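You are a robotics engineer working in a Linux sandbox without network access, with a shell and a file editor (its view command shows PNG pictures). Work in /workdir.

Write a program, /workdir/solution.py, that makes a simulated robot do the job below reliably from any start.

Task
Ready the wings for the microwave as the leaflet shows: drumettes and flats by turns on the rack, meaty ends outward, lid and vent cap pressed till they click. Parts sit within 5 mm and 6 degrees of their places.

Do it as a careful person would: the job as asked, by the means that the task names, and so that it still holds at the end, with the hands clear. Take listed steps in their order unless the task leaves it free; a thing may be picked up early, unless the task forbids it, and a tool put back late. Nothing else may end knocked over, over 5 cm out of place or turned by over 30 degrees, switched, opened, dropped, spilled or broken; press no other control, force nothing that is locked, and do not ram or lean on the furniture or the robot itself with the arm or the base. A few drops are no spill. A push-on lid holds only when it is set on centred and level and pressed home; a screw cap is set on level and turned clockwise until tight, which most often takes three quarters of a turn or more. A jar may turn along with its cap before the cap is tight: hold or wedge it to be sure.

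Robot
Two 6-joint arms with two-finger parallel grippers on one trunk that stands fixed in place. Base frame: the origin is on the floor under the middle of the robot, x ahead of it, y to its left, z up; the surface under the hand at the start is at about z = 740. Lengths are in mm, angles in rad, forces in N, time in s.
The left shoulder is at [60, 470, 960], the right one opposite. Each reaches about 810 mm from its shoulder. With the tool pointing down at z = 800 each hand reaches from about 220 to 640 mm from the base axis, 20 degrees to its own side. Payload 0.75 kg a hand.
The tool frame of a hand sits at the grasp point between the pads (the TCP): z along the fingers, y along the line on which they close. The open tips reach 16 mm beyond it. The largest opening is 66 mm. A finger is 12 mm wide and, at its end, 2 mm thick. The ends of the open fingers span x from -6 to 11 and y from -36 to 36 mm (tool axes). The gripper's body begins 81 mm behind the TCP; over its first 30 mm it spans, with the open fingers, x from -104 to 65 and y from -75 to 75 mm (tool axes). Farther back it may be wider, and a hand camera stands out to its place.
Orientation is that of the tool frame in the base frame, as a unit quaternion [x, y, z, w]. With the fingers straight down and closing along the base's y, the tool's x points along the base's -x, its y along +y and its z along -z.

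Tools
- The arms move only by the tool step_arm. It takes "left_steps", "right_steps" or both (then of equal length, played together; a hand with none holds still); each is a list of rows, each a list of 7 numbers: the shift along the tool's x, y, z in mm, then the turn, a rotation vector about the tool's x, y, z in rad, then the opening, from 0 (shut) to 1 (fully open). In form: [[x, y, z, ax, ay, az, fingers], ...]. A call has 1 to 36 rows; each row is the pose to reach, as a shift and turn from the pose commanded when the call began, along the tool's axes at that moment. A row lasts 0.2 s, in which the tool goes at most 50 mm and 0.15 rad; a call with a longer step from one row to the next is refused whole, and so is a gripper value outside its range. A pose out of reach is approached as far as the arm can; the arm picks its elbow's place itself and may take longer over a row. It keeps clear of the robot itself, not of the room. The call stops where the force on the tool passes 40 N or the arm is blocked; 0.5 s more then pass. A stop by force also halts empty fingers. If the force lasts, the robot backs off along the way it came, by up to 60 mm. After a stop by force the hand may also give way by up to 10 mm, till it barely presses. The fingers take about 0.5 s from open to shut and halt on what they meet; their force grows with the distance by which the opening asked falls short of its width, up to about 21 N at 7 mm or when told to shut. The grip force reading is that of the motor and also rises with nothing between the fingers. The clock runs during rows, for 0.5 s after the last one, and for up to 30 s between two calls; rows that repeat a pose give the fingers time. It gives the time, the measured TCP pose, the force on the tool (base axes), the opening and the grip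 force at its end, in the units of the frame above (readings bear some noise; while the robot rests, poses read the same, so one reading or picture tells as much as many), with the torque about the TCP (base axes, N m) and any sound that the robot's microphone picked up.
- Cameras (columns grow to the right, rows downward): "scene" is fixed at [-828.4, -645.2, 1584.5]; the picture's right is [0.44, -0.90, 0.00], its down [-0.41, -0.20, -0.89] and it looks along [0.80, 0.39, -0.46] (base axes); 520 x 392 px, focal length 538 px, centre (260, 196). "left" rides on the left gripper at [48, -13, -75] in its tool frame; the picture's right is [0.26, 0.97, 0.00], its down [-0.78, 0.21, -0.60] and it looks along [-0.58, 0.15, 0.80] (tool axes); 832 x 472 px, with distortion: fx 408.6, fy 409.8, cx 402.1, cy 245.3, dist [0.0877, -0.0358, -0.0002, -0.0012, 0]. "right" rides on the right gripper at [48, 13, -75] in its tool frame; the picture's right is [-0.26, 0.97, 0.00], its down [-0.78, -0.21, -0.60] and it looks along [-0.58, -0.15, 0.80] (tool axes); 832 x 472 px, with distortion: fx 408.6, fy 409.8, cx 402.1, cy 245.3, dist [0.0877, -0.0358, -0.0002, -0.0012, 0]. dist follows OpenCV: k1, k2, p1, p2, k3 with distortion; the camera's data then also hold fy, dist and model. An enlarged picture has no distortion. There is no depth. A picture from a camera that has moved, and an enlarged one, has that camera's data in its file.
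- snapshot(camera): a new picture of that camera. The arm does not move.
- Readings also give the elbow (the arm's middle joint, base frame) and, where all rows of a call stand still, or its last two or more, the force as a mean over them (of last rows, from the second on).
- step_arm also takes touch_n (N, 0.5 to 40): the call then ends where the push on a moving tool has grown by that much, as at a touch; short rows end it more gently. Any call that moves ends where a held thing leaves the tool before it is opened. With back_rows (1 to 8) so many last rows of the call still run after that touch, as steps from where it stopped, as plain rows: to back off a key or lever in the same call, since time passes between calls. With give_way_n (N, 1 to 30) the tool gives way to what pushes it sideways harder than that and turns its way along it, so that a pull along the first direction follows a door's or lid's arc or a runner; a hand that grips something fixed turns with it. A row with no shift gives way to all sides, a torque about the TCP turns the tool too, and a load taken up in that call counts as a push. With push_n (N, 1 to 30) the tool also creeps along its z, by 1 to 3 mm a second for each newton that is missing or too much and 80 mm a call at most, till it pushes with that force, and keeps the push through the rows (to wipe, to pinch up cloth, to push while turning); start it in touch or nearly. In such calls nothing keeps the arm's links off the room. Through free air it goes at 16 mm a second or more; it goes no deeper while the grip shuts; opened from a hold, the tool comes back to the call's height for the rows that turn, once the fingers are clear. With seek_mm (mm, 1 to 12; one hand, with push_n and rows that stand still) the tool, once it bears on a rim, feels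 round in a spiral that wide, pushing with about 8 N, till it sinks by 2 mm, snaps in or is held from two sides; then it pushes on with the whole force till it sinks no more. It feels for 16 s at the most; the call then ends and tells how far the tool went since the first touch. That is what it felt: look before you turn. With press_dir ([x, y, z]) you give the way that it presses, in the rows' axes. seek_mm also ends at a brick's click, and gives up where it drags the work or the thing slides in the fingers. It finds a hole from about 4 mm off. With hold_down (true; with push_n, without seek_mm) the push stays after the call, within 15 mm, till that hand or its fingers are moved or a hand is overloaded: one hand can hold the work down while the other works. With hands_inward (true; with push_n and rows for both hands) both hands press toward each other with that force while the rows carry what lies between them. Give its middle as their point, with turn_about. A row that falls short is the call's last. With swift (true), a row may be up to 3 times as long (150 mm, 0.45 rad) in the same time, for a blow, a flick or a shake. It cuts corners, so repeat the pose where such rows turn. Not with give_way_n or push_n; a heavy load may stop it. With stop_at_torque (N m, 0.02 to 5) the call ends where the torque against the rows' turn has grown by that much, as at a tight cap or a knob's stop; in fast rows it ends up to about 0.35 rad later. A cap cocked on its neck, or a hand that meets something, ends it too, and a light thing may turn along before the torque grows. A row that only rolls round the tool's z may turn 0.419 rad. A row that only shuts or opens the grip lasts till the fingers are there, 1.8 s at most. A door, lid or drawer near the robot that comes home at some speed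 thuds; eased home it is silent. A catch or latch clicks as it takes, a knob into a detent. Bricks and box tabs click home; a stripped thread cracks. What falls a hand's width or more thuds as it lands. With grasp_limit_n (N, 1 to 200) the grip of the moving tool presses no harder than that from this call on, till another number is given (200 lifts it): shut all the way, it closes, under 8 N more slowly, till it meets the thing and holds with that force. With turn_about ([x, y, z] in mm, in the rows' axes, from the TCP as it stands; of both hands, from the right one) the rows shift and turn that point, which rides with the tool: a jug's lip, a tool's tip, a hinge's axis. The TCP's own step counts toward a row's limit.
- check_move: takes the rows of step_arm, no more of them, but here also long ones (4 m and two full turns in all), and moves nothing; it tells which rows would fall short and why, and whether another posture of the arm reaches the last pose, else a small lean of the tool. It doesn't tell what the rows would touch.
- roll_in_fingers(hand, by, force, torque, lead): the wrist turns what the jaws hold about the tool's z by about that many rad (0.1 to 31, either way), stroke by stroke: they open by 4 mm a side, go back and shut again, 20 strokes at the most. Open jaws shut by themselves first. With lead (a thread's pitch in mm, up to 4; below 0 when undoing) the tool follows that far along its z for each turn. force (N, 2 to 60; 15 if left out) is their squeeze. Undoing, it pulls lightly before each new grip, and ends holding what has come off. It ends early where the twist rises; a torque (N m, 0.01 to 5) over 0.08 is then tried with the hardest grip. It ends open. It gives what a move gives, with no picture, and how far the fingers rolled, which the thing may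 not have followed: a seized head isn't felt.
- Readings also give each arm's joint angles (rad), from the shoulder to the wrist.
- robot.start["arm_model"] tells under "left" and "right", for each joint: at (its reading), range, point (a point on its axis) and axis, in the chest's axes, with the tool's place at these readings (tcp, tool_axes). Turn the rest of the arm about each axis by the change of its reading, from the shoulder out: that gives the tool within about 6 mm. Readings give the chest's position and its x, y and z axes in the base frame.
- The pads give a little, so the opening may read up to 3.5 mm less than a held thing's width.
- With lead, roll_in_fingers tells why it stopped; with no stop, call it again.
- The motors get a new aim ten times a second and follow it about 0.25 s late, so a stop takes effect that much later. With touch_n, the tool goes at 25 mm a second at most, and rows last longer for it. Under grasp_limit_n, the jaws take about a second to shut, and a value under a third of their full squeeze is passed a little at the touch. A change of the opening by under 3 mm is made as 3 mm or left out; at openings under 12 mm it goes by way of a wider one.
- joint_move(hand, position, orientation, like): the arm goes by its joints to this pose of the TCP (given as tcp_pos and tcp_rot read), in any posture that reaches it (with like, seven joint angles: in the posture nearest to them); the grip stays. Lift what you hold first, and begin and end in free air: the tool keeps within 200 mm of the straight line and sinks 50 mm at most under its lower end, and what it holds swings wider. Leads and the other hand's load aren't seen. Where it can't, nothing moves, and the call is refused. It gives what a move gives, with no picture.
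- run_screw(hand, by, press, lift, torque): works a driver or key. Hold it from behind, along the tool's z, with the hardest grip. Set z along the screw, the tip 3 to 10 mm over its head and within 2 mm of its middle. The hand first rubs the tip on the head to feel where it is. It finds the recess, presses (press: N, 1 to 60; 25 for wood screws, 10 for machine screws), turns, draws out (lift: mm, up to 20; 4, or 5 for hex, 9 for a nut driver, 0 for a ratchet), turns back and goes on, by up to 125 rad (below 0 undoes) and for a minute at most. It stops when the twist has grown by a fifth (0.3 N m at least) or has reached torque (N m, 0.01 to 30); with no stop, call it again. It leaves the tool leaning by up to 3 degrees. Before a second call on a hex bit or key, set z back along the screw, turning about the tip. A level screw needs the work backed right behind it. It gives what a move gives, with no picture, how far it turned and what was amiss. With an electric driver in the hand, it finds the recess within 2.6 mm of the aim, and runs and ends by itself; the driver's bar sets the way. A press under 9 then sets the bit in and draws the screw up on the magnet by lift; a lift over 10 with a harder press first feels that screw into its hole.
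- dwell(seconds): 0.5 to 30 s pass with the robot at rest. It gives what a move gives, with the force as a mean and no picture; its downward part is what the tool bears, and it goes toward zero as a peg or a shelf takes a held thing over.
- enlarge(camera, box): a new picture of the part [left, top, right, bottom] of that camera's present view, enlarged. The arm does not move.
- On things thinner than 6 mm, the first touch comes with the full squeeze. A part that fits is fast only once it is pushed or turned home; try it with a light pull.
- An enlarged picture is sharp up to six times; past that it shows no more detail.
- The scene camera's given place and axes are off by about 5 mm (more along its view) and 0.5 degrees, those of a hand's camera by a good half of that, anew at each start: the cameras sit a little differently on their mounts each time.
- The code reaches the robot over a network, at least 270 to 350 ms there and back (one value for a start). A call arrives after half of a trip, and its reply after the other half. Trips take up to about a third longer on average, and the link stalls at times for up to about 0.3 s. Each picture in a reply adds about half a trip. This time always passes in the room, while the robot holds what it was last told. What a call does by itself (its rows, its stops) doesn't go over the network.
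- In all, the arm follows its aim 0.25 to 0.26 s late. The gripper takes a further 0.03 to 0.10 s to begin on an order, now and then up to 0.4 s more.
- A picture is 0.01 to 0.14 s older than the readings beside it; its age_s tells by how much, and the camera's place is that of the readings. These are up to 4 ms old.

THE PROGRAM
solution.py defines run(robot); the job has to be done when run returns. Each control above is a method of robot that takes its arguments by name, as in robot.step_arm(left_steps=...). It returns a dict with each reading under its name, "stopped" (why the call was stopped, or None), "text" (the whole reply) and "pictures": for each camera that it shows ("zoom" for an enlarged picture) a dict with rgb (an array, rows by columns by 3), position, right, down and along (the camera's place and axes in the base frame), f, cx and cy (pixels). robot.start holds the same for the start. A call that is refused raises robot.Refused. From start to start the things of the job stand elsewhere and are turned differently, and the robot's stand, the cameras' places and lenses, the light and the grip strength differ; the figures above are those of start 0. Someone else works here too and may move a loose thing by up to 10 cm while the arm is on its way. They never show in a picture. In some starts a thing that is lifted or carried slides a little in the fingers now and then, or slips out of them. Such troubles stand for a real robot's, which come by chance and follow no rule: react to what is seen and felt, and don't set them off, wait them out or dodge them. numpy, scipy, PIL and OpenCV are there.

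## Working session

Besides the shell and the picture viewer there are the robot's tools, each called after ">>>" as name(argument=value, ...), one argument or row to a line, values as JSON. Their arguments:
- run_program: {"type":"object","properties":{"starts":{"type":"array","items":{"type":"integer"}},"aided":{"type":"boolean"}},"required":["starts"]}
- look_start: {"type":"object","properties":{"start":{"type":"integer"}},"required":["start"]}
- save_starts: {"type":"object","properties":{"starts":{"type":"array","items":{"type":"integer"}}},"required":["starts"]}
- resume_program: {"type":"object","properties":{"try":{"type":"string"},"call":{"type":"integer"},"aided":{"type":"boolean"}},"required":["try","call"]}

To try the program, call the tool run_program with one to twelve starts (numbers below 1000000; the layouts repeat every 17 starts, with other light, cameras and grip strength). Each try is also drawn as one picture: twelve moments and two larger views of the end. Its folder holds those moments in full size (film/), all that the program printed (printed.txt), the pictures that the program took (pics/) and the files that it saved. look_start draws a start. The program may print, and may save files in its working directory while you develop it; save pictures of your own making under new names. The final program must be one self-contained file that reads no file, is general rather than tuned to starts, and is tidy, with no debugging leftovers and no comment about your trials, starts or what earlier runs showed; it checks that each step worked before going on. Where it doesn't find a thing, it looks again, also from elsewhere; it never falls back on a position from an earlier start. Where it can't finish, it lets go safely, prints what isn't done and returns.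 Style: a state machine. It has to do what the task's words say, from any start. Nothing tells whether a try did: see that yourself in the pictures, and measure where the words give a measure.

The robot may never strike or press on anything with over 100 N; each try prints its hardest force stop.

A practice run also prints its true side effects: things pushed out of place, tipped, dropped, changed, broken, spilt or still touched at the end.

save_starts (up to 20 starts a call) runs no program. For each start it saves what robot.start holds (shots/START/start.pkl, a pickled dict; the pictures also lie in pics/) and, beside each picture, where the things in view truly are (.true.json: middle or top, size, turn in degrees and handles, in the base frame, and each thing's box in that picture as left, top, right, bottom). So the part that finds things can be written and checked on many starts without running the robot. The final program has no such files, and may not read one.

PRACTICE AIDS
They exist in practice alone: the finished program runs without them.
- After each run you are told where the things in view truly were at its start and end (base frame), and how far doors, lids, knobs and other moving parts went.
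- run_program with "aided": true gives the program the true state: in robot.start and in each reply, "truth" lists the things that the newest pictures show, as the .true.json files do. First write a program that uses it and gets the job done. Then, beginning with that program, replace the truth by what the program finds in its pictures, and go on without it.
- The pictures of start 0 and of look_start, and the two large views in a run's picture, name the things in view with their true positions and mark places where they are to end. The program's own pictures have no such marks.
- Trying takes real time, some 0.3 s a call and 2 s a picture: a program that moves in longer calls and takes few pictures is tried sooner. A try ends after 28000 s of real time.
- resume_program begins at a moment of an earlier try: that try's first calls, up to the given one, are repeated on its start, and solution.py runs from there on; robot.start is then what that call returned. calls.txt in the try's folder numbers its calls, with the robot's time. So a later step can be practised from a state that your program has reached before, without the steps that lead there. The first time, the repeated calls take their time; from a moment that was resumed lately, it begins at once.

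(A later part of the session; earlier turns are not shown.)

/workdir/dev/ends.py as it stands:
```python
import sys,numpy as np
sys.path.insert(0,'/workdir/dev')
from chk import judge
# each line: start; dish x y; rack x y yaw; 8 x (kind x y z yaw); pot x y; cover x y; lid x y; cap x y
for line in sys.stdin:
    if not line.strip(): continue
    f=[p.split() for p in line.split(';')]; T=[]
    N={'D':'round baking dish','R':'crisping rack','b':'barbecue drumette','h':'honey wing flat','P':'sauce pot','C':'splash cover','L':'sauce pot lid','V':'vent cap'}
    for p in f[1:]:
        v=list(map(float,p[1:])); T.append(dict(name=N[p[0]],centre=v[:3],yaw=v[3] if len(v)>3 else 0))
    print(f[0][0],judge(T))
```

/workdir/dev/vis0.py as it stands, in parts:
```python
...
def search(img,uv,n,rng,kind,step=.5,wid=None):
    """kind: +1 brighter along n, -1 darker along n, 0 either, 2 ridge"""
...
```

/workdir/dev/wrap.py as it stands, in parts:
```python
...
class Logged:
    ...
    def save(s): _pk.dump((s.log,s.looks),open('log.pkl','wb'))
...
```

>>> run_program(
  starts=[112,113,114,115,116,117,118,119,120,121,122,123],
  aided=false,
)

```text
start 112: the program ran to its end; ended at 1555 s after 692 calls; force stops 0; side effects: none; picture: runs/053_start112/film.png
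truly, at the start (base frame, mm): round baking dish middle [587.0, -41.0, 755.0], turned -178.0 degrees; crisping rack middle [700.0, 278.0, 752.0], turned -90.0 degrees; barbecue drumette middle [295.0, 419.0, 762.0], turned 5.0 degrees; honey wing flat middle [389.0, 357.0, 760.0], turned -2.0 degrees; barbecue drumette middle [296.0, 227.0, 762.0], turned 179.0 degrees; honey wing flat middle [390.0, 292.0, 760.0], turned 3.0 degrees; barbecue drumette middle [295.0, 355.0, 762.0], turned -176.0 degrees; honey wing flat middle [388.0, 421.0, 760.0], turned -4.0 degrees; barbecue drumette middle [297.0, 291.0, 762.0], turned 6.0 degrees; honey wing flat middle [392.0, 228.0, 760.0], turned 177.0 degrees; sauce pot middle [314.0, -103.0, 764.0], turned -15.0 degrees; splash cover middle [531.0, -348.0, 787.0], turned -102.0 degrees; sauce pot lid middle [320.0, -242.0, 751.0], turned -154.0 degrees; vent cap middle [300.0, -374.0, 748.0], turned -42.0 degrees; wing pan middle [343.0, 324.0, 747.0], turned -89.0 degrees
truly, at the end (base frame, mm): round baking dish middle [365.0, 24.0, 755.0], turned -176.0 degrees; crisping rack middle [364.0, 24.0, 757.0], turned -90.0 degrees; barbecue drumette middle [365.0, 94.0, 767.0], turned -89.0 degrees; honey wing flat middle [415.0, 73.0, 765.0], turned -135.0 degrees; barbecue drumette middle [366.0, -46.0, 767.0], turned 91.0 degrees; honey wing flat middle [314.0, 73.0, 765.0], turned -45.0 degrees; barbecue drumette middle [294.0, 22.0, 767.0], turned 1.0 degrees; honey wing flat middle [313.0, -26.0, 765.0], turned 45.0 degrees; barbecue drumette middle [436.0, 23.0, 767.0], turned -180.0 degrees; honey wing flat middle [416.0, -25.0, 765.0], turned 138.0 degrees; sauce pot middle [364.0, 25.0, 773.0], turned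 -15.0 degrees; splash cover middle [366.0, 26.0, 809.0], turned -102.0 degrees; sauce pot lid middle [364.0, 25.0, 802.0], turned -87.0 degrees; vent cap middle [366.0, 26.0, 854.0], turned 127.0 degrees; wing pan middle [343.0, 324.0, 747.0], turned -89.0 degrees
The wings are ready for the microwave.

start 113: the program ran to its end; ended at 1993 s after 892 calls; force stops 0; side effects: none; picture: runs/053_start113/film.png
truly, at the start (base frame, mm): round baking dish middle [552.0, -84.0, 755.0], turned -175.0 degrees; crisping rack middle [658.0, 195.0, 752.0], turned -90.0 degrees; barbecue drumette middle [378.0, 341.0, 762.0], turned -2.0 degrees; honey wing flat middle [465.0, 268.0, 760.0], turned -9.0 degrees; barbecue drumette middle [359.0, 150.0, 762.0], turned 172.0 degrees; honey wing flat middle [458.0, 205.0, 760.0], turned -4.0 degrees; barbecue drumette middle [371.0, 277.0, 762.0], turned 177.0 degrees; honey wing flat middle [471.0, 332.0, 760.0], turned -11.0 degrees; barbecue drumette middle [366.0, 213.0, 762.0], turned -1.0 degrees; honey wing flat middle [453.0, 140.0, 760.0], turned 170.0 degrees; sauce pot middle [314.0, -34.0, 764.0], turned -33.0 degrees; splash cover middle [603.0, -364.0, 787.0], turned -90.0 degrees; sauce pot lid middle [336.0, -203.0, 751.0], turned -63.0 degrees; vent cap middle [372.0, -425.0, 748.0], turned 43.0 degrees; wing pan middle [415.0, 241.0, 747.0], turned -96.0 degrees
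truly, at the end (base frame, mm): round baking dish middle [418.0, -44.0, 755.0], turned -174.0 degrees; crisping rack middle [418.0, -44.0, 757.0], turned -103.0 degrees; barbecue drumette middle [486.0, -60.0, 767.0], turned 167.0 degrees; honey wing flat middle [477.0, -5.0, 765.0], turned -148.0 degrees; barbecue drumette middle [347.0, -26.0, 767.0], turned -12.0 degrees; honey wing flat middle [358.0, -80.0, 765.0], turned 31.0 degrees; barbecue drumette middle [432.0, 28.0, 767.0], turned -103.0 degrees; honey wing flat middle [456.0, -105.0, 765.0], turned 121.0 degrees; barbecue drumette middle [401.0, -115.0, 767.0], turned 77.0 degrees; honey wing flat middle [379.0, 16.0, 765.0], turned -57.0 degrees; sauce pot middle [419.0, -43.0, 773.0], turned -34.0 degrees; splash cover middle [419.0, -43.0, 809.0], turned -90.0 degrees; sauce pot lid middle [419.0, -43.0, 802.0], turned -63.0 degrees; vent cap middle [419.0, -43.0, 854.0], turned 43.0 degrees; wing pan middle [415.0, 241.0, 747.0], turned -96.0 degrees
flats on the rack: the fingers missed the flat
The wings are ready for the microwave.

start 114: the program ran to its end; ended at 2237 s after 968 calls; force stops 0; side effects: none; picture: runs/053_start114/film.png
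truly, at the start (base frame, mm): round baking dish middle [554.0, -233.0, 755.0], turned 99.0 degrees; crisping rack middle [675.0, 159.0, 752.0], turned -94.0 degrees; barbecue drumette middle [344.0, 255.0, 762.0], turned 7.0 degrees; honey wing flat middle [440.0, 196.0, 760.0], turned 0.0 degrees; barbecue drumette middle [352.0, 64.0, 762.0], turned -179.0 degrees; honey wing flat middle [443.0, 132.0, 760.0], turned 5.0 degrees; barbecue drumette middle [346.0, 192.0, 762.0], turned -174.0 degrees; honey wing flat middle [437.0, 260.0, 760.0], turned -2.0 degrees; barbecue drumette middle [350.0, 127.0, 762.0], turned 8.0 degrees; honey wing flat middle [447.0, 68.0, 760.0], turned 179.0 degrees; sauce pot middle [360.0, -260.0, 764.0], turned -39.0 degrees; splash cover middle [552.0, -572.0, 787.0], turned -97.0 degrees; sauce pot lid middle [354.0, -447.0, 751.0], turned 69.0 degrees; vent cap middle [339.0, -542.0, 748.0], turned 136.0 degrees; wing pan middle [395.0, 162.0, 747.0], turned -87.0 degrees
truly, at the end (base frame, mm): round baking dish middle [412.0, -109.0, 755.0], turned 99.0 degrees; crisping rack middle [412.0, -108.0, 757.0], turned -124.0 degrees; barbecue drumette middle [355.0, -69.0, 767.0], turned -33.0 degrees; honey wing flat middle [481.0, -98.0, 765.0], turned -170.0 degrees; barbecue drumette middle [471.0, -151.0, 767.0], turned 148.0 degrees; honey wing flat middle [342.0, -122.0, 765.0], turned 10.0 degrees; barbecue drumette middle [453.0, -49.0, 767.0], turned -125.0 degrees; honey wing flat middle [424.0, -180.0, 765.0], turned 100.0 degrees; barbecue drumette middle [372.0, -168.0, 767.0], turned 56.0 degrees; honey wing flat middle [399.0, -38.0, 765.0], turned -79.0 degrees; sauce pot middle [413.0, -108.0, 773.0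], turned -40.0 degrees; splash cover middle [414.0, -111.0, 809.0], turned -97.0 degrees; sauce pot lid middle [413.0, -108.0, 802.0], turned 67.0 degrees; wing pan middle [395.0, 162.0, 747.0], turned -87.0 degrees
The wings are ready for the microwave.

start 115: the program ran to its end; ended at 1623 s after 732 calls; force stops 0; side effects: none; picture: runs/053_start115/film.png
truly, at the start (base frame, mm): round baking dish middle [513.0, -52.0, 755.0], turned -83.0 degrees; crisping rack middle [658.0, 240.0, 752.0], turned -90.0 degrees; barbecue drumette middle [380.0, 368.0, 762.0], turned 2.0 degrees; honey wing flat middle [471.0, 302.0, 760.0], turned -5.0 degrees; barbecue drumette middle [373.0, 177.0, 762.0], turned 176.0 degrees; honey wing flat middle [469.0, 238.0, 760.0], turned 0.0 degrees; barbecue drumette middle [377.0, 305.0, 762.0], turned -179.0 degrees; honey wing flat middle [473.0, 366.0, 760.0], turned -7.0 degrees; barbecue drumette middle [376.0, 240.0, 762.0], turned 3.0 degrees; honey wing flat middle [468.0, 174.0, 760.0], turned 174.0 degrees; sauce pot middle [422.0, -246.0, 764.0], turned 121.0 degrees; splash cover middle [624.0, -339.0, 787.0], turned 0.0 degrees; sauce pot lid middle [340.0, -240.0, 751.0], turned -175.0 degrees; vent cap middle [379.0, -476.0, 748.0], turned -10.0 degrees; wing pan middle [423.0, 271.0, 747.0], turned -92.0 degrees
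truly, at the end (base frame, mm): round baking dish middle [417.0, -36.0, 755.0], turned -84.0 degrees; crisping rack middle [416.0, -36.0, 757.0], turned -88.0 degrees; barbecue drumette middle [417.0, -108.0, 767.0], turned 92.0 degrees; honey wing flat middle [368.0, -89.0, 765.0], turned 47.0 degrees; barbecue drumette middle [414.0, 35.0, 767.0], turned -89.0 degrees; honey wing flat middle [465.0, 17.0, 765.0], turned -132.0 degrees; barbecue drumette middle [346.0, -38.0, 767.0], turned 1.0 degrees; honey wing flat middle [469.0, -85.0, 765.0], turned 137.0 degrees; barbecue drumette middle [486.0, -34.0, 767.0], turned -177.0 degrees; honey wing flat middle [363.0, 13.0, 765.0], turned -42.0 degrees; sauce pot middle [416.0, -36.0, 773.0], turned 118.0 degrees; splash cover middle [416.0, -35.0, 809.0], turned -1.0 degrees; sauce pot lid middle [416.0, -36.0, 802.0], turned -176.0 degrees; vent cap middle [416.0, -35.0, 854.0], turned -9.0 degrees; wing pan middle [423.0, 271.0, 747.0], turned -92.0 degrees
The wings are ready for the microwave.

start 116: the program ran to its end; ended at 2178 s after 960 calls; force stops 0; side effects: none; picture: runs/053_start116/film.png
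truly, at the start (base frame, mm): round baking dish middle [525.0, -129.0, 755.0], turned -73.0 degrees; crisping rack middle [694.0, 221.0, 752.0], turned -71.0 degrees; barbecue drumette middle [365.0, 302.0, 762.0], turned 8.0 degrees; honey wing flat middle [462.0, 245.0, 760.0], turned 1.0 degrees; barbecue drumette middle [377.0, 111.0, 762.0], turned -178.0 degrees; honey wing flat middle [466.0, 181.0, 760.0], turned 6.0 degrees; barbecue drumette middle [368.0, 239.0, 762.0], turned -173.0 degrees; honey wing flat middle [458.0, 309.0, 760.0], turned -1.0 degrees; barbecue drumette middle [374.0, 175.0, 762.0], turned 9.0 degrees; honey wing flat middle [472.0, 117.0, 760.0], turned 180.0 degrees; sauce pot middle [319.0, -87.0, 764.0], turned 138.0 degrees; splash cover middle [593.0, -450.0, 787.0], turned 175.0 degrees; sauce pot lid middle [347.0, -419.0, 751.0], turned -34.0 degrees; vent cap middle [405.0, -591.0, 748.0], turned 165.0 degrees; wing pan middle [418.0, 210.0, 747.0], turned -86.0 degrees
truly, at the end (base frame, mm): round baking dish middle [412.0, -66.0, 755.0], turned -73.0 degrees; crisping rack middle [412.0, -67.0, 757.0], turned -106.0 degrees; barbecue drumette middle [394.0, -136.0, 767.0], turned 74.0 degrees; honey wing flat middle [476.0, -34.0, 765.0], turned -152.0 degrees; barbecue drumette middle [343.0, -48.0, 767.0], turned -17.0 degrees; honey wing flat middle [351.0, -101.0, 765.0], turned 27.0 degrees; barbecue drumette middle [432.0, 1.0, 767.0], turned -107.0 degrees; honey wing flat middle [444.0, -130.0, 765.0], turned 119.0 degrees; barbecue drumette middle [480.0, -88.0, 767.0], turned 165.0 degrees; honey wing flat middle [380.0, -5.0, 765.0], turned -63.0 degrees; sauce pot middle [413.0, -68.0, 773.0],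 turned 137.0 degrees; splash cover middle [413.0, -65.0, 809.0], turned 175.0 degrees; sauce pot lid middle [413.0, -68.0, 802.0], turned 77.0 degrees; vent cap middle [413.0, -65.0, 854.0], turned 162.0 degrees; wing pan middle [418.0, 210.0, 747.0], turned -86.0 degrees
The wings are ready for the microwave.

start 117: the program ran to its end; ended at 1671 s after 759 calls; force stops 0; side effects: none; picture: runs/053_start117/film.png
truly, at the start (base frame, mm): round baking dish middle [466.0, -8.0, 755.0], turned -176.0 degrees; crisping rack middle [670.0, 280.0, 752.0], turned -92.0 degrees; barbecue drumette middle [348.0, 417.0, 762.0], turned 9.0 degrees; honey wing flat middle [446.0, 361.0, 760.0], turned 2.0 degrees; barbecue drumette middle [363.0, 226.0, 762.0], turned -177.0 degrees; honey wing flat middle [451.0, 298.0, 760.0], turned 7.0 degrees; barbecue drumette middle [352.0, 354.0, 762.0], turned -172.0 degrees; honey wing flat middle [441.0, 425.0, 760.0], turned 0.0 degrees; barbecue drumette middle [359.0, 289.0, 762.0], turned 10.0 degrees; honey wing flat middle [458.0, 234.0, 760.0], turned -179.0 degrees; sauce pot middle [399.0, -234.0, 764.0], turned -155.0 degrees; splash cover middle [595.0, -344.0, 787.0], turned -89.0 degrees; sauce pot lid middle [420.0, -342.0, 751.0], turned 178.0 degrees; vent cap middle [355.0, -459.0, 748.0], turned 43.0 degrees; wing pan middle [402.0, 325.0, 747.0], turned -85.0 degrees
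truly, at the end (base frame, mm): round baking dish middle [412.0, -42.0, 755.0], turned -176.0 degrees; crisping rack middle [413.0, -41.0, 757.0], turned -91.0 degrees; barbecue drumette middle [412.0, -115.0, 767.0], turned 89.0 degrees; honey wing flat middle [363.0, -90.0, 765.0], turned 45.0 degrees; barbecue drumette middle [412.0, 31.0, 767.0], turned -90.0 degrees; honey wing flat middle [363.0, 10.0, 765.0], turned -46.0 degrees; barbecue drumette middle [340.0, -38.0, 767.0], turned 0.0 degrees; honey wing flat middle [463.0, -93.0, 765.0], turned 134.0 degrees; barbecue drumette middle [487.0, -43.0, 767.0], turned -178.0 degrees; honey wing flat middle [465.0, 10.0, 765.0], turned -136.0 degrees; sauce pot middle [413.0, -41.0, 773.0], turned -156.0 degrees; splash cover middle [413.0, -43.0, 809.0], turned -89.0 degrees; sauce pot lid middle [413.0, -41.0, 802.0], turned 178.0 degrees; vent cap middle [413.0, -43.0, 854.0], turned 43.0 degrees; wing pan middle [402.0, 325.0, 747.0], turned -85.0 degrees
The wings are ready for the microwave.

start 118: the program ran to its end; ended at 1576 s after 683 calls; force stops 0; side effects: none; picture: runs/053_start118/film.png
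truly, at the start (base frame, mm): round baking dish middle [540.0, -3.0, 755.0], turned -85.0 degrees; crisping rack middle [558.0, 290.0, 752.0], turned -90.0 degrees; barbecue drumette middle [281.0, 424.0, 762.0], turned 0.0 degrees; honey wing flat middle [369.0, 353.0, 760.0], turned -7.0 degrees; barbecue drumette middle [266.0, 233.0, 762.0], turned 174.0 degrees; honey wing flat middle [364.0, 289.0, 760.0], turned -2.0 degrees; barbecue drumette middle [275.0, 361.0, 762.0], turned 179.0 degrees; honey wing flat middle [374.0, 417.0, 760.0], turned -9.0 degrees; barbecue drumette middle [272.0, 296.0, 762.0], turned 1.0 degrees; honey wing flat middle [360.0, 225.0, 760.0], turned 172.0 degrees; sauce pot middle [465.0, -217.0, 764.0], turned 105.0 degrees; splash cover middle [550.0, -419.0, 787.0], turned -100.0 degrees; sauce pot lid middle [343.0, -90.0, 751.0], turned 133.0 degrees; vent cap middle [304.0, -299.0, 748.0], turned 19.0 degrees; wing pan middle [320.0, 325.0, 747.0], turned -94.0 degrees
truly, at the end (base frame, mm): round baking dish middle [375.0, 5.0, 755.0], turned -84.0 degrees; crisping rack middle [375.0, 6.0, 757.0], turned -85.0 degrees; barbecue drumette middle [369.0, 77.0, 767.0], turned -84.0 degrees; honey wing flat middle [421.0, 59.0, 765.0], turned -129.0 degrees; barbecue drumette middle [447.0, 12.0, 767.0], turned -175.0 degrees; honey wing flat middle [430.0, -41.0, 765.0], turned 140.0 degrees; barbecue drumette middle [303.0, -1.0, 767.0], turned 5.0 degrees; honey wing flat middle [329.0, -49.0, 765.0], turned 51.0 degrees; barbecue drumette middle [380.0, -65.0, 767.0], turned 95.0 degrees; honey wing flat middle [321.0, 52.0, 765.0], turned -38.0 degrees; sauce pot middle [375.0, 6.0, 773.0], turned 147.0 degrees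; splash cover middle [376.0, 6.0, 809.0], turned -100.0 degrees; sauce pot lid middle [375.0, 6.0, 802.0], turned 133.0 degrees; vent cap middle [376.0, 6.0, 854.0], turned 98.0 degrees; wing pan middle [320.0, 325.0, 747.0], turned -94.0 degrees
sauce pot in the hub: the pot is no longer where it was
The wings are ready for the microwave.

start 119: the program ran to its end; ended at 1799 s after 814 calls; force stops 0; side effects: none; picture: runs/053_start119/film.png
truly, at the start (base frame, mm): round baking dish middle [565.0, 3.0, 755.0], turned -2.0 degrees; crisping rack middle [681.0, 302.0, 752.0], turned -73.0 degrees; barbecue drumette middle [367.0, 396.0, 762.0], turned 4.0 degrees; honey wing flat middle [460.0, 332.0, 760.0], turned -3.0 degrees; barbecue drumette middle [365.0, 204.0, 762.0], turned 178.0 degrees; honey wing flat middle [460.0, 268.0, 760.0], turned 2.0 degrees; barbecue drumette middle [365.0, 332.0, 762.0], turned -177.0 degrees; honey wing flat middle [460.0, 396.0, 760.0], turned -5.0 degrees; barbecue drumette middle [367.0, 268.0, 762.0], turned 5.0 degrees; honey wing flat middle [460.0, 204.0, 760.0], turned 176.0 degrees; sauce pot middle [330.0, 114.0, 764.0], turned -52.0 degrees; splash cover middle [507.0, -311.0, 787.0], turned -84.0 degrees; sauce pot lid middle [307.0, -293.0, 751.0], turned 78.0 degrees; vent cap middle [322.0, -386.0, 748.0], turned -169.0 degrees; wing pan middle [413.0, 300.0, 747.0], turned -90.0 degrees
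truly, at the end (base frame, mm): round baking dish middle [418.0, -35.0, 755.0], turned -3.0 degrees; crisping rack middle [417.0, -36.0, 757.0], turned -74.0 degrees; barbecue drumette middle [437.0, -107.0, 767.0], turned 106.0 degrees; honey wing flat middle [383.0, -97.0, 765.0], turned 61.0 degrees; barbecue drumette middle [397.0, 32.0, 767.0], turned -74.0 degrees; honey wing flat middle [451.0, 28.0, 765.0], turned -120.0 degrees; barbecue drumette middle [348.0, -55.0, 767.0], turned 16.0 degrees; honey wing flat middle [479.0, -71.0, 765.0], turned 150.0 degrees; barbecue drumette middle [486.0, -18.0, 767.0], turned -164.0 degrees; honey wing flat middle [354.0, -2.0, 765.0], turned -28.0 degrees; sauce pot middle [417.0, -36.0, 773.0], turned -52.0 degrees; splash cover middle [419.0, -35.0, 809.0], turned -84.0 degrees; sauce pot lid middle [417.0, -36.0, 802.0], turned 74.0 degrees; vent cap middle [419.0, -35.0, 854.0], turned -170.0 degrees; wing pan middle [413.0, 300.0, 747.0], turned -90.0 degrees
The wings are ready for the microwave.

start 120: the program ran to its end; ended at 1770 s after 799 calls; force stops 0; side effects: none; picture: runs/053_start120/film.png
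truly, at the start (base frame, mm): round baking dish middle [499.0, -101.0, 755.0], turned 89.0 degrees; crisping rack middle [647.0, 197.0, 752.0], turned -84.0 degrees; barbecue drumette middle [329.0, 309.0, 762.0], turned 0.0 degrees; honey wing flat middle [417.0, 240.0, 760.0], turned -7.0 degrees; barbecue drumette middle [315.0, 118.0, 762.0], turned 174.0 degrees; honey wing flat middle [413.0, 176.0, 760.0], turned -2.0 degrees; barbecue drumette middle [323.0, 246.0, 762.0], turned 179.0 degrees; honey wing flat middle [421.0, 303.0, 760.0], turned -9.0 degrees; barbecue drumette middle [320.0, 182.0, 762.0], turned 1.0 degrees; honey wing flat middle [410.0, 111.0, 760.0], turned 172.0 degrees; sauce pot middle [397.0, -297.0, 764.0], turned -137.0 degrees; splash cover middle [551.0, -533.0, 787.0], turned -106.0 degrees; sauce pot lid middle [317.0, -384.0, 751.0], turned 16.0 degrees; vent cap middle [308.0, -544.0, 748.0], turned 123.0 degrees; wing pan middle [369.0, 211.0, 747.0], turned -94.0 degrees
truly, at the end (base frame, mm): round baking dish middle [362.0, -62.0, 755.0], turned 88.0 degrees; crisping rack middle [362.0, -64.0, 757.0], turned -83.0 degrees; barbecue drumette middle [430.0, -54.0, 767.0], turned -172.0 degrees; honey wing flat middle [318.0, -118.0, 765.0], turned 53.0 degrees; barbecue drumette middle [353.0, 6.0, 767.0], turned -82.0 degrees; honey wing flat middle [405.0, -8.0, 765.0], turned -126.0 degrees; barbecue drumette middle [291.0, -73.0, 767.0], turned 8.0 degrees; honey wing flat middle [419.0, -107.0, 765.0], turned 143.0 degrees; barbecue drumette middle [373.0, -134.0, 767.0], turned 97.0 degrees; honey wing flat middle [304.0, -20.0, 765.0], turned -37.0 degrees; sauce pot middle [362.0, -64.0, 773.0], turned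 -140.0 degrees; splash cover middle [362.0, -64.0, 809.0], turned -103.0 degrees; sauce pot lid middle [362.0, -64.0, 802.0], turned 15.0 degrees; vent cap middle [362.0, -64.0, 854.0], turned -24.0 degrees; wing pan middle [369.0, 211.0, 747.0], turned -94.0 degrees
rack in the dish: the rack or its place is out of reach
drumettes on the rack: the left arm stopped: stopped in row 13 (left hand): the held thing left the tool; the commanded pose is now the measured one
The wings are ready for the microwave.

start 121: the program ran to its end; ended at 1939 s after 835 calls; force stops 0; side effects: none; picture: runs/053_start121/film.png
truly, at the start (base frame, mm): round baking dish middle [399.0, -95.0, 755.0], turned -180.0 degrees; crisping rack middle [627.0, 172.0, 752.0], turned -83.0 degrees; barbecue drumette middle [313.0, 295.0, 762.0], turned -2.0 degrees; honey wing flat middle [399.0, 222.0, 760.0], turned -9.0 degrees; barbecue drumette middle [292.0, 105.0, 762.0], turned 172.0 degrees; honey wing flat middle [393.0, 158.0, 760.0], turned -4.0 degrees; barbecue drumette middle [306.0, 232.0, 762.0], turned 177.0 degrees; honey wing flat middle [406.0, 286.0, 760.0], turned -11.0 degrees; barbecue drumette middle [300.0, 168.0, 762.0], turned -1.0 degrees; honey wing flat middle [387.0, 94.0, 760.0], turned 170.0 degrees; sauce pot middle [394.0, -284.0, 764.0], turned -22.0 degrees; splash cover middle [615.0, -439.0, 787.0], turned 3.0 degrees; sauce pot lid middle [418.0, -414.0, 751.0], turned 90.0 degrees; vent cap middle [363.0, -536.0, 748.0], turned -4.0 degrees; wing pan middle [350.0, 195.0, 747.0], turned -96.0 degrees
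truly, at the end (base frame, mm): round baking dish middle [399.0, -95.0, 755.0], turned -180.0 degrees; crisping rack middle [398.0, -96.0, 757.0], turned -120.0 degrees; barbecue drumette middle [338.0, -61.0, 767.0], turned -30.0 degrees; honey wing flat middle [467.0, -78.0, 765.0], turned -164.0 degrees; barbecue drumette middle [462.0, -130.0, 767.0], turned 153.0 degrees; honey wing flat middle [329.0, -115.0, 765.0], turned 15.0 degrees; barbecue drumette middle [434.0, -33.0, 767.0], turned -122.0 degrees; honey wing flat middle [417.0, -165.0, 765.0], turned 105.0 degrees; barbecue drumette middle [364.0, -158.0, 767.0], turned 61.0 degrees; honey wing flat middle [380.0, -26.0, 765.0], turned -75.0 degrees; sauce pot middle [399.0, -95.0, 773.0], turned -23.0 degrees; splash cover middle [400.0, -94.0, 809.0], turned 3.0 degrees; sauce pot lid middle [399.0, -95.0, 802.0], turned 87.0 degrees; vent cap middle [400.0, -94.0, 854.0], turned -4.0 degrees; wing pan middle [350.0, 195.0, 747.0], turned -96.0 degrees
rack in the dish: the left arm stopped: stopped in row 9 (left hand): the held thing left the tool; the commanded pose is now the measured one
flats on the rack: the fingers missed the flat
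cover on the dish: the right arm stopped: stopped in row 5 (right hand): the held thing left the tool; the commanded pose is now the measured one
The wings are ready for the microwave.

start 122: the program ran to its end; ended at 1371 s after 626 calls; force stops 0; side effects: none; picture: runs/053_start122/film.png
truly, at the start (base frame, mm): round baking dish middle [411.0, -75.0, 755.0], turned -83.0 degrees; crisping rack middle [614.0, 288.0, 752.0], turned -106.0 degrees; barbecue drumette middle [302.0, 386.0, 762.0], turned 4.0 degrees; honey wing flat middle [395.0, 322.0, 760.0], turned -3.0 degrees; barbecue drumette middle [300.0, 194.0, 762.0], turned 178.0 degrees; honey wing flat middle [395.0, 257.0, 760.0], turned 2.0 degrees; barbecue drumette middle [301.0, 322.0, 762.0], turned -177.0 degrees; honey wing flat middle [395.0, 386.0, 760.0], turned -5.0 degrees; barbecue drumette middle [302.0, 258.0, 762.0], turned 5.0 degrees; honey wing flat middle [395.0, 193.0, 760.0], turned 176.0 degrees; sauce pot middle [316.0, -270.0, 764.0], turned 87.0 degrees; splash cover middle [512.0, -486.0, 787.0], turned 11.0 degrees; sauce pot lid middle [418.0, -282.0, 751.0], turned 101.0 degrees; vent cap middle [285.0, -447.0, 748.0], turned 38.0 degrees; wing pan middle [348.0, 290.0, 747.0], turned -90.0 degrees
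truly, at the end (base frame, mm): round baking dish middle [368.0, -8.0, 755.0], turned -84.0 degrees; crisping rack middle [369.0, -7.0, 757.0], turned -106.0 degrees; barbecue drumette middle [348.0, -77.0, 767.0], turned 74.0 degrees; honey wing flat middle [306.0, -42.0, 765.0], turned 29.0 degrees; barbecue drumette middle [437.0, -27.0, 767.0], turned 163.0 degrees; honey wing flat middle [335.0, 57.0, 765.0], turned -61.0 degrees; barbecue drumette middle [301.0, 12.0, 767.0], turned -16.0 degrees; honey wing flat middle [433.0, 27.0, 765.0], turned -150.0 degrees; barbecue drumette middle [390.0, 62.0, 767.0], turned -105.0 degrees; honey wing flat middle [404.0, -67.0, 765.0], turned 120.0 degrees; sauce pot middle [368.0, -6.0, 773.0], turned 91.0 degrees; splash cover middle [370.0, -8.0, 809.0], turned 11.0 degrees; sauce pot lid middle [368.0, -6.0, 802.0], turned 103.0 degrees; wing pan middle [348.0, 290.0, 747.0], turned -90.0 degrees
The wings are ready for the microwave.

start 123: the program ran to its end; ended at 1500 s after 672 calls; force stops 0; side effects: none; picture: runs/053_start123/film.png
truly, at the start (base frame, mm): round baking dish middle [468.0, -33.0, 755.0], turned -86.0 degrees; crisping rack middle [660.0, 337.0, 752.0], turned 174.0 degrees; barbecue drumette middle [354.0, 357.0, 762.0], turned 1.0 degrees; honey wing flat middle [444.0, 289.0, 760.0], turned -6.0 degrees; barbecue drumette middle [344.0, 166.0, 762.0], turned 175.0 degrees; honey wing flat middle [441.0, 225.0, 760.0], turned -1.0 degrees; barbecue drumette middle [350.0, 293.0, 762.0], turned -180.0 degrees; honey wing flat middle [447.0, 353.0, 760.0], turned -8.0 degrees; barbecue drumette middle [348.0, 229.0, 762.0], turned 2.0 degrees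; honey wing flat middle [439.0, 161.0, 760.0], turned 173.0 degrees; sauce pot middle [314.0, -216.0, 764.0], turned 14.0 degrees; splash cover middle [531.0, -391.0, 787.0], turned -3.0 degrees; sauce pot lid middle [321.0, -349.0, 751.0], turned 33.0 degrees; vent cap middle [340.0, -454.0, 748.0], turned -87.0 degrees; wing pan middle [396.0, 259.0, 747.0], turned -93.0 degrees
truly, at the end (base frame, mm): round baking dish middle [358.0, -14.0, 755.0], turned -81.0 degrees; crisping rack middle [358.0, -13.0, 757.0], turned 173.0 degrees; barbecue drumette middle [428.0, -23.0, 767.0], turned 174.0 degrees; honey wing flat middle [414.0, 29.0, 765.0], turned -143.0 degrees; barbecue drumette middle [349.0, -86.0, 767.0], turned 83.0 degrees; honey wing flat middle [313.0, 41.0, 765.0], turned -51.0 degrees; barbecue drumette middle [366.0, 57.0, 767.0], turned -96.0 degrees; honey wing flat middle [301.0, -56.0, 765.0], turned 38.0 degrees; barbecue drumette middle [287.0, -3.0, 767.0], turned -6.0 degrees; honey wing flat middle [402.0, -68.0, 765.0], turned 130.0 degrees; sauce pot middle [357.0, -13.0, 773.0], turned 17.0 degrees; splash cover middle [358.0, -14.0, 809.0], turned -1.0 degrees; sauce pot lid middle [357.0, -13.0, 802.0], turned 36.0 degrees; vent cap middle [358.0, -14.0, 854.0], turned 82.0 degrees; wing pan middle [396.0, 259.0, 747.0], turned -93.0 degrees
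cover on the dish: the right arm stopped: stopped in row 5 (right hand): the held thing left the tool; the commanded pose is now the measured one
The wings are ready for the microwave.
```

```bash
cd /workdir && cat > /tmp/e53.txt <<'E'
112;D 365 24 755;R 364 24 757 -90;b 365 94 767 -89;h 415 73 765 -135;b 366 -46 767 91;h 314 73 765 -45;b 294 22 767 1;h 313 -26 765 45;b 436 23 767 -180;h 416 -25 765 138;P 364 25 773;C 366 26 809;L 364 25 802;V 366 26 854
113;D 418 -44 755;R 418 -44 757 -103;b 486 -60 767 167;h 477 -5 765 -148;b 347 -26 767 -12;h 358 -80 765 31;b 432 28 767 -103;h 456 -105 765 121;b 401 -115 767 77;h 379 16 765 -57;P 419 -43 773;C 419 -43 809;L 419 -43 802;V 419 -43 854
114;D 412 -109 755;R 412 -108 757 -124;b 355 -69 767 -33;h 481 -98 765 -170;b 471 -151 767 148;h 342 -122 765 10;b 453 -49 767 -125;h 424 -180 765 100;b 372 -168 767 56;h 399 -38 765 -79;P 413 -108 773;C 414 -111 809;L 413 -108 802
115;D 417 -36 755;R 416 -36 757 -88;b 417 -108 767 92;h 368 -89 765 47;b 414 35 767 -89;h 465 17 765 -132;b 346 -38 767 1;h 469 -85 765 137;b 486 -34 767 -177;h 363 13 765 -42;P 416 -36 773;C 416 -35 809;L 416 -36 802;V 416 -35 854
116;D 412 -66 755;R 412 -67 757 -106;b 394 -136 767 74;h 476 -34 765 -152;b 343 -48 767 -17;h 351 -101 765 27;b 432 1 767 -107;h 444 -130 765 119;b 480 -88 767 165;h 380 -5 765 -63;P 413 -68 773;C 413 -65 809;L 413 -68 802;V 413 -65 854
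117;D 412 -42 755;R 413 -41 757 -91;b 412 -115 767 89;h 363 -90 765 45;b 412 31 767 -90;h 363 10 765 -46;b 340 -38 767 0;h 463 -93 765 134;b 487 -43 767 -178;h 465 10 765 -136;P 413 -41 773;C 413 -43 809;L 413 -41 802;V 413 -43 854
118;D 375 5 755;R 375 6 757 -85;b 369 77 767 -84;h 421 59 765 -129;b 447 12 767 -175;h 430 -41 765 140;b 303 -1 767 5;h 329 -49 765 51;b 380 -65 767 95;h 321 52 765 -38;P 375 6 773;C 376 6 809;L 375 6 802;V 376 6 854
119;D 418 -35 755;R 417 -36 757 -74;b 437 -107 767 106;h 383 -97 765 61;b 397 32 767 -74;h 451 28 765 -120;b 348 -55 767 16;h 479 -71 765 150;b 486 -18 767 -164;h 354 -2 765 -28;P 417 -36 773;C 419 -35 809;L 417 -36 802;V 419 -35 854
120;D 362 -62 755;R 362 -64 757 -83;b 430 -54 767 -172;h 318 -118 765 53;b 353 6 767 -82;h 405 -8 765 -126;b 291 -73 767 8;h 419 -107 765 143;b 373 -134 767 97;h 304 -20 765 -37;P 362 -64 773;C 362 -64 809;L 362 -64 802;V 362 -64 854
121;D 399 -95 755;R 398 -96 757 -120;b 338 -61 767 -30;h 467 -78 765 -164;b 462 -130 767 153;h 329 -115 765 15;b 434 -33 767 -122;h 417 -165 765 105;b 364 -158 767 61;h 380 -26 765 -75;P 399 -95 773;C 400 -94 809;L 399 -95 802;V 400 -94 854
122;D 368 -8 755;R 369 -7 757 -106;b 348 -77 767 74;h 306 -42 765 29;b 437 -27 767 163;h 335 57 765 -61;b 301 12 767 -16;h 433 27 765 -150;b 390 62 767 -105;h 404 -67 765 120;P 368 -6 773;C 370 -8 809;L 368 -6 802
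123;D 358 -14 755;R 358 -13 757 173;b 428 -23 767 174;h 414 29 765 -143;b 349 -86 767 83;h 313 41 765 -51;b 366 57 767 -96;h 301 -56 765 38;b 287 -3 767 -6;h 402 -68 765 130;P 357 -13 773;C 358 -14 809;L 357 -13 802;V 358 -14 854
E
python3 dev/ends.py < /tmp/e53.txt; cat dev/chk.py; for s in 114 122; do ls runs/053_start$s/pics | tail -4; ls runs/053_start$s runs/053_start$s/film; done
```

```text
112 rack 1.0/z757 pot 1.0/z773 lid 0.0/z802 cover 2.2/z809 cap 0.0/z854 | bhbhbhbh 01234567 off 2.2 2.2 1.4 1.4 1.4 1.2 2.2 0.8 yaw 1 3 0 0 1 0 1 0 z 765,767
113 rack 0.0/z757 pot 1.4/z773 lid 0.0/z802 cover 1.4/z809 cap 0.0/z854 | bhbhbhbh 01234567 off 2.1 0.9 1.2 1.8 3.4 1.4 2.7 1.6 yaw 0 -1 0 0 0 1 1 -1 z 765,767
114 rack 1.0/z757 pot 1.0/z773 lid 0.0/z802 cover 2.8/z809 cap - | bhbhbhbh 01234567 off 1.2 2.8 3.3 3.6 1.3 0.6 2.0 0.5 yaw 0 -1 2 -1 -1 0 1 -1 z 765,767
115 rack 1.0/z757 pot 0.0/z773 lid 0.0/z802 cover 1.4/z809 cap 0.0/z854 | bhbhbhbh 01234567 off 1.8 1.2 1.1 1.2 0.5 1.2 1.1 1.2 yaw 0 0 1 1 -1 1 -1 0 z 765,767
116 rack 1.0/z757 pot 1.4/z773 lid 0.0/z802 cover 1.4/z809 cap 0.0/z854 | bhbhbhbh 01234567 off 1.7 2.6 1.5 2.4 0.5 2.4 0.9 1.2 yaw 0 0 1 -1 -1 -2 -1 -2 z 765,767
117 rack 1.4/z757 pot 0.0/z773 lid 0.0/z802 cover 1.4/z809 cap 0.0/z854 | bhbhbhbh 01234567 off 3.0 1.1 3.1 1.9 2.5 0.7 2.7 1.1 yaw 0 0 3 0 1 0 1 1 z 765,767
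118 rack 1.0/z757 pot 0.0/z773 lid 0.0/z802 cover 1.4/z809 cap 0.0/z854 | bhbhbhbh 01234567 off 1.2 1.5 1.3 1.4 0.3 0.5 1.5 0.7 yaw 0 0 0 1 1 2 0 1 z 765,767
119 rack 1.4/z757 pot 0.0/z773 lid 0.0/z802 cover 1.0/z809 cap 0.0/z854 | bhbhbhbh 01234567 off 2.8 0.6 1.7 1.9 0.5 1.0 0.9 1.2 yaw 0 -1 0 -1 0 1 0 0 z 765,767
120 rack 2.0/z757 pot 0.0/z773 lid 0.0/z802 cover 2.0/z809 cap 0.0/z854 | bhbhbhbh 01234567 off 2.4 1.3 2.8 0.7 0.6 2.1 0.6 2.0 yaw 0 1 1 2 1 1 1 1 z 765,767
121 rack 1.4/z757 pot 1.4/z773 lid 0.0/z802 cover 1.4/z809 cap 0.0/z854 | bhbhbhbh 01234567 off 1.6 0.8 2.9 0.6 1.6 1.5 1.6 0.8 yaw 1 0 3 1 -2 0 0 0 z 765,767
122 rack 1.4/z757 pot 1.4/z773 lid 0.0/z802 cover 2.0/z809 cap - | bhbhbhbh 01234567 off 2.3 2.2 0.5 1.9 1.6 1.9 0.6 1.1 yaw 0 1 -1 1 1 0 0 0 z 765,767
123 rack 1.0/z757 pot 1.0/z773 lid 0.0/z802 cover 0.0/z809 cap 0.0/z854 | bhbhbhbh 01234567 off 1.4 1.3 2.6 1.0 1.4 1.7 0.8 2.3 yaw 1 0 0 2 1 -1 1 1 z 765,767
import pickle,glob,sys,numpy as np,re
def judge(T):
    g=lambda n:[t for t in T if t['name']==n]
    one=lambda n:g(n)[0] if g(n) else None
    rack,dish=one('crisping rack'),one('round baking dish'); s=''
    d=lambda a,b:'-' if a is None or b is None else '%.1f/z%d'%(np.hypot(*(np.array(a['centre'][:2])-b['centre'][:2])),a['centre'][2])
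    s+='rack %s pot %s lid %s cover %s cap %s'%(d(rack,dish),d(one('sauce pot'),rack),d(one('sauce pot lid'),one('sauce pot')),d(one('splash cover'),dish),d(one('vent cap'),one('splash cover')))
    W=[]
    for n in ('barbecue drumette','honey wing flat'):
        for t in g(n):
            v=np.array(t['centre'][:2])-rack['centre'][:2]; k=round((np.degrees(np.arctan2(v[1],v[0]))-rack['yaw'])/45); a=np.radians(rack['yaw']+45*k)
            W.append((k%8,n[0],np.hypot(*(v-71*np.array([np.cos(a),np.sin(a)]))),(t['yaw']-np.degrees(a))%360-180,t['centre'][2]))
    W.sort(); 
    return s+' | '+''.join(w[1] for w in W)+' '+''.join(str(w[0]) for w in W)+' off '+' '.join('%.1f'%w[2] for w in W)+' yaw '+' '.join('%d'%round(w[3]) for w in W)+' z '+','.join(sorted({'%d'%w[4] for w in W}))
if __name__=='__main__':
  for d in sorted(glob.glob('/workdir/runs/'+sys.argv[1]+'*')):
    log,looks=pickle.load(open(d+'/log.pkl','rb')); Ts=[r['truth'] for n,k,r in log if r.get('truth')]
    T={}; wings=[]
    for t in Ts:
        w=[x for x in t if 'wing flat' in x['name'] or 'drumette' in x['name']]
        if len(w)==8 and any(x['name']=='crisping rack' for x in t): wings=w; rack=[x for x in t if x['name']=='crisping rack'][0]
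        T.update({x['name']:x for x in t if x not in w})
    print(d[-11:],judge(list(T.values())+wings))
990_right.json
990_right.png
995_right.json
995_right.png
runs/053_start114:
calls.txt
film
film.png
pics
printed.txt
solution.py

runs/053_start114/film:
00_0s.png
01_57s.png
02_120s.png
03_207s.png
04_330s.png
05_506s.png
06_824s.png
07_1018s.png
08_1260s.png
09_1553s.png
10_1913s.png
11_2237s.png
675_right.json
675_right.png
683_right.json
683_right.png
runs/053_start122:
calls.txt
film
film.png
pics
printed.txt
solution.py

runs/053_start122/film:
00_0s.png
01_42s.png
02_97s.png
03_149s.png
04_219s.png
05_313s.png
06_481s.png
07_667s.png
08_820s.png
09_963s.png
10_1189s.png
11_1371s.png
```

View /workdir/runs/053_start114/film.png

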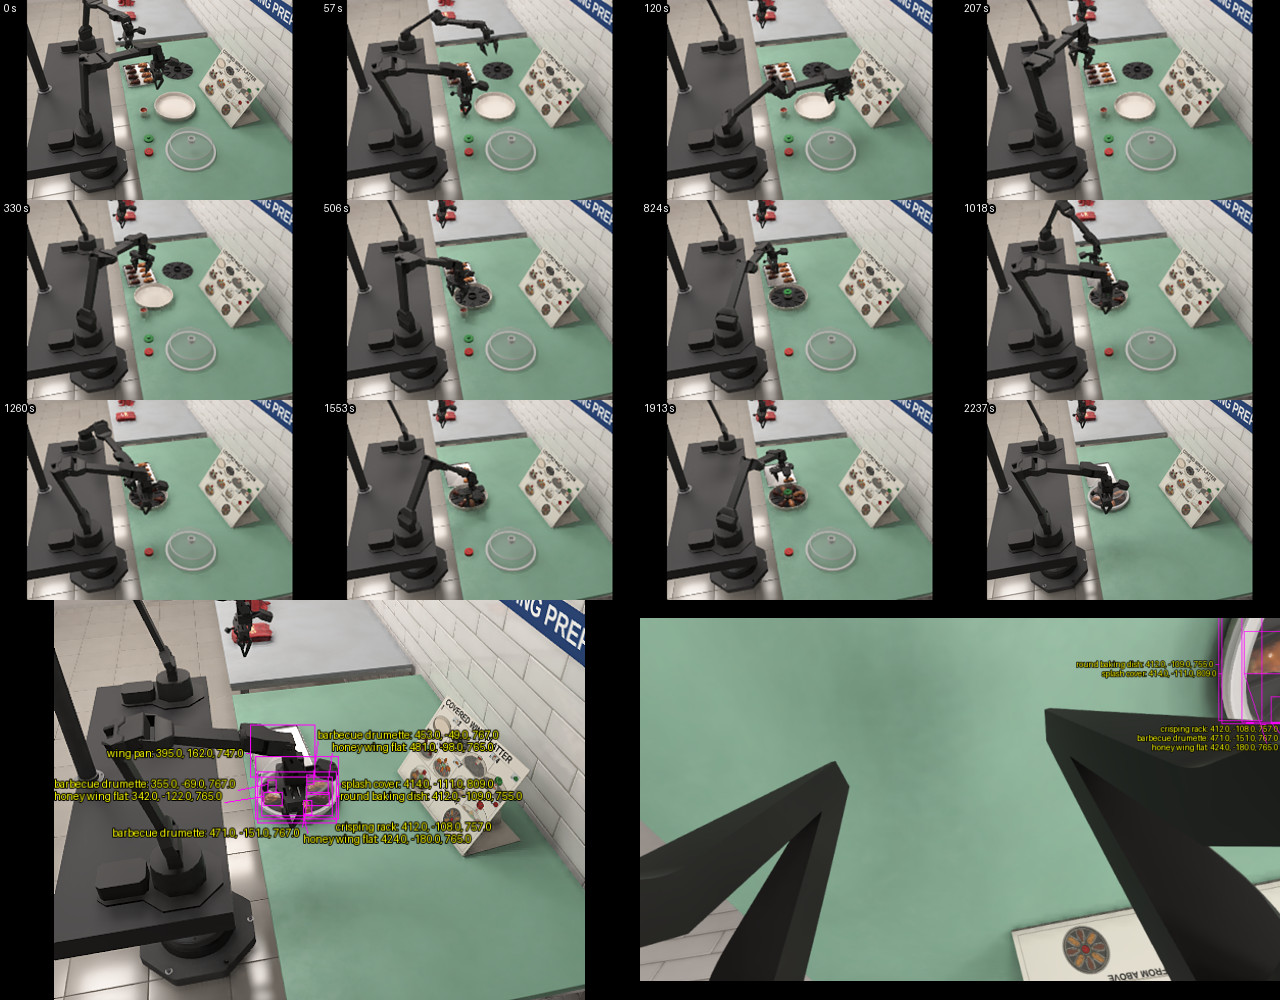

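```bash
cd /workdir && python3 - <<'E'
from PIL import Image
import glob,re
ims=[]
for s in (114,122):
    fs=sorted(glob.glob(f'runs/053_start{s}/pics/*_right.png'),key=lambda f:int(re.search(r'/(\d+)_',f.split('pics')[1]).group(1)))
    print(fs[-4:])
    ims+= [Image.open(f) for f in fs[-2:]]
W=Image.new('RGB',(832*2,472*2))
for i,m in enumerate(ims): W.paste(m,((i%2)*832,(i//2)*472))
W.save('/tmp/caps.png')
E
for s in 114 122; do tail -25 runs/053_start$s/calls.txt | cut -c1-200; done; grep -n -i "click" solution.py
```

```text
['runs/053_start114/pics/1019_right.png', 'runs/053_start114/pics/1021_right.png', 'runs/053_start114/pics/1025_right.png', 'runs/053_start114/pics/1033_right.png']
['runs/053_start122/pics/670_right.png', 'runs/053_start122/pics/672_right.png', 'runs/053_start122/pics/675_right.png', 'runs/053_start122/pics/683_right.png']
944 2181.7 s step_arm
945 2185.2 s step_arm
946 2186.9 s step_arm
947 2188.4 s step_arm
948 2188.7 s snapshot
949 2192.8 s step_arm
950 2195.2 s step_arm
951 2201.8 s step_arm
952 2202.2 s snapshot
953 2204.7 s step_arm
954 2205.1 s snapshot
955 2208.0 s step_arm
956 2210.4 s step_arm
957 2213.9 s step_arm
958 2214.3 s snapshot
959 2216.9 s step_arm
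960 2219.0 s step_arm
961 2220.7 s step_arm
962 2224.1 s step_arm
963 2225.7 s step_arm
964 2226.8 s joint_move
965 2230.9 s step_arm
966 2231.3 s snapshot
967 2232.9 s joint_move
968 2237.0 s step_arm
602 1315.1 s step_arm
603 1317.3 s step_arm
604 1319.5 s step_arm
605 1321.2 s step_arm
606 1322.6 s step_arm
607 1322.9 s snapshot
608 1327.0 s step_arm
609 1329.2 s step_arm
610 1336.2 s step_arm
611 1336.5 s snapshot
612 1339.1 s step_arm
613 1339.4 s snapshot
614 1342.4 s step_arm
615 1346.1 s step_arm
616 1346.4 s snapshot
617 1349.1 s step_arm
618 1351.1 s step_arm
619 1352.7 s step_arm
620 1356.0 s step_arm
621 1357.4 s step_arm
622 1358.4 s joint_move
623 1364.1 s step_arm
624 1364.4 s snapshot
625 1365.9 s joint_move
626 1370.7 s step_arm
834:        self.robot, self.side, self.clicks = robot, side, 0
845:        self.clicks += bool(re.search("heard.*(snap|click)", reply["text"]))
956:        """Push straight down, harder and harder, till a click is heard; then ease off."""
958:        rest, clicks, play = self.at_ease(), self.clicks, np.ptp(self.band(self.joints), axis=0) / 2
962:            if self.clicks > clicks:
1747:    FORCES = {LID: (10, 15, 20, 26), CAP: (13, 17, 21, 26)}  # the pushes, in N, that are tried till a part clicks
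1757:            State.LID: ("lid clicked on", lambda: self.seat(LID)),
1762:            State.CAP: ("vent cap clicked on", lambda: self.seat(CAP))}
1764:        self.latched = set()  # the parts that have clicked
1871:            arm, clicks = hands.right, hands.right.clicks
1873:            if arm.clicks > clicks:
1914:        clicks = arm.clicks
1916:        if part in self.FORCES and arm.clicks == clicks:
1918:        if arm.clicks > clicks:
```

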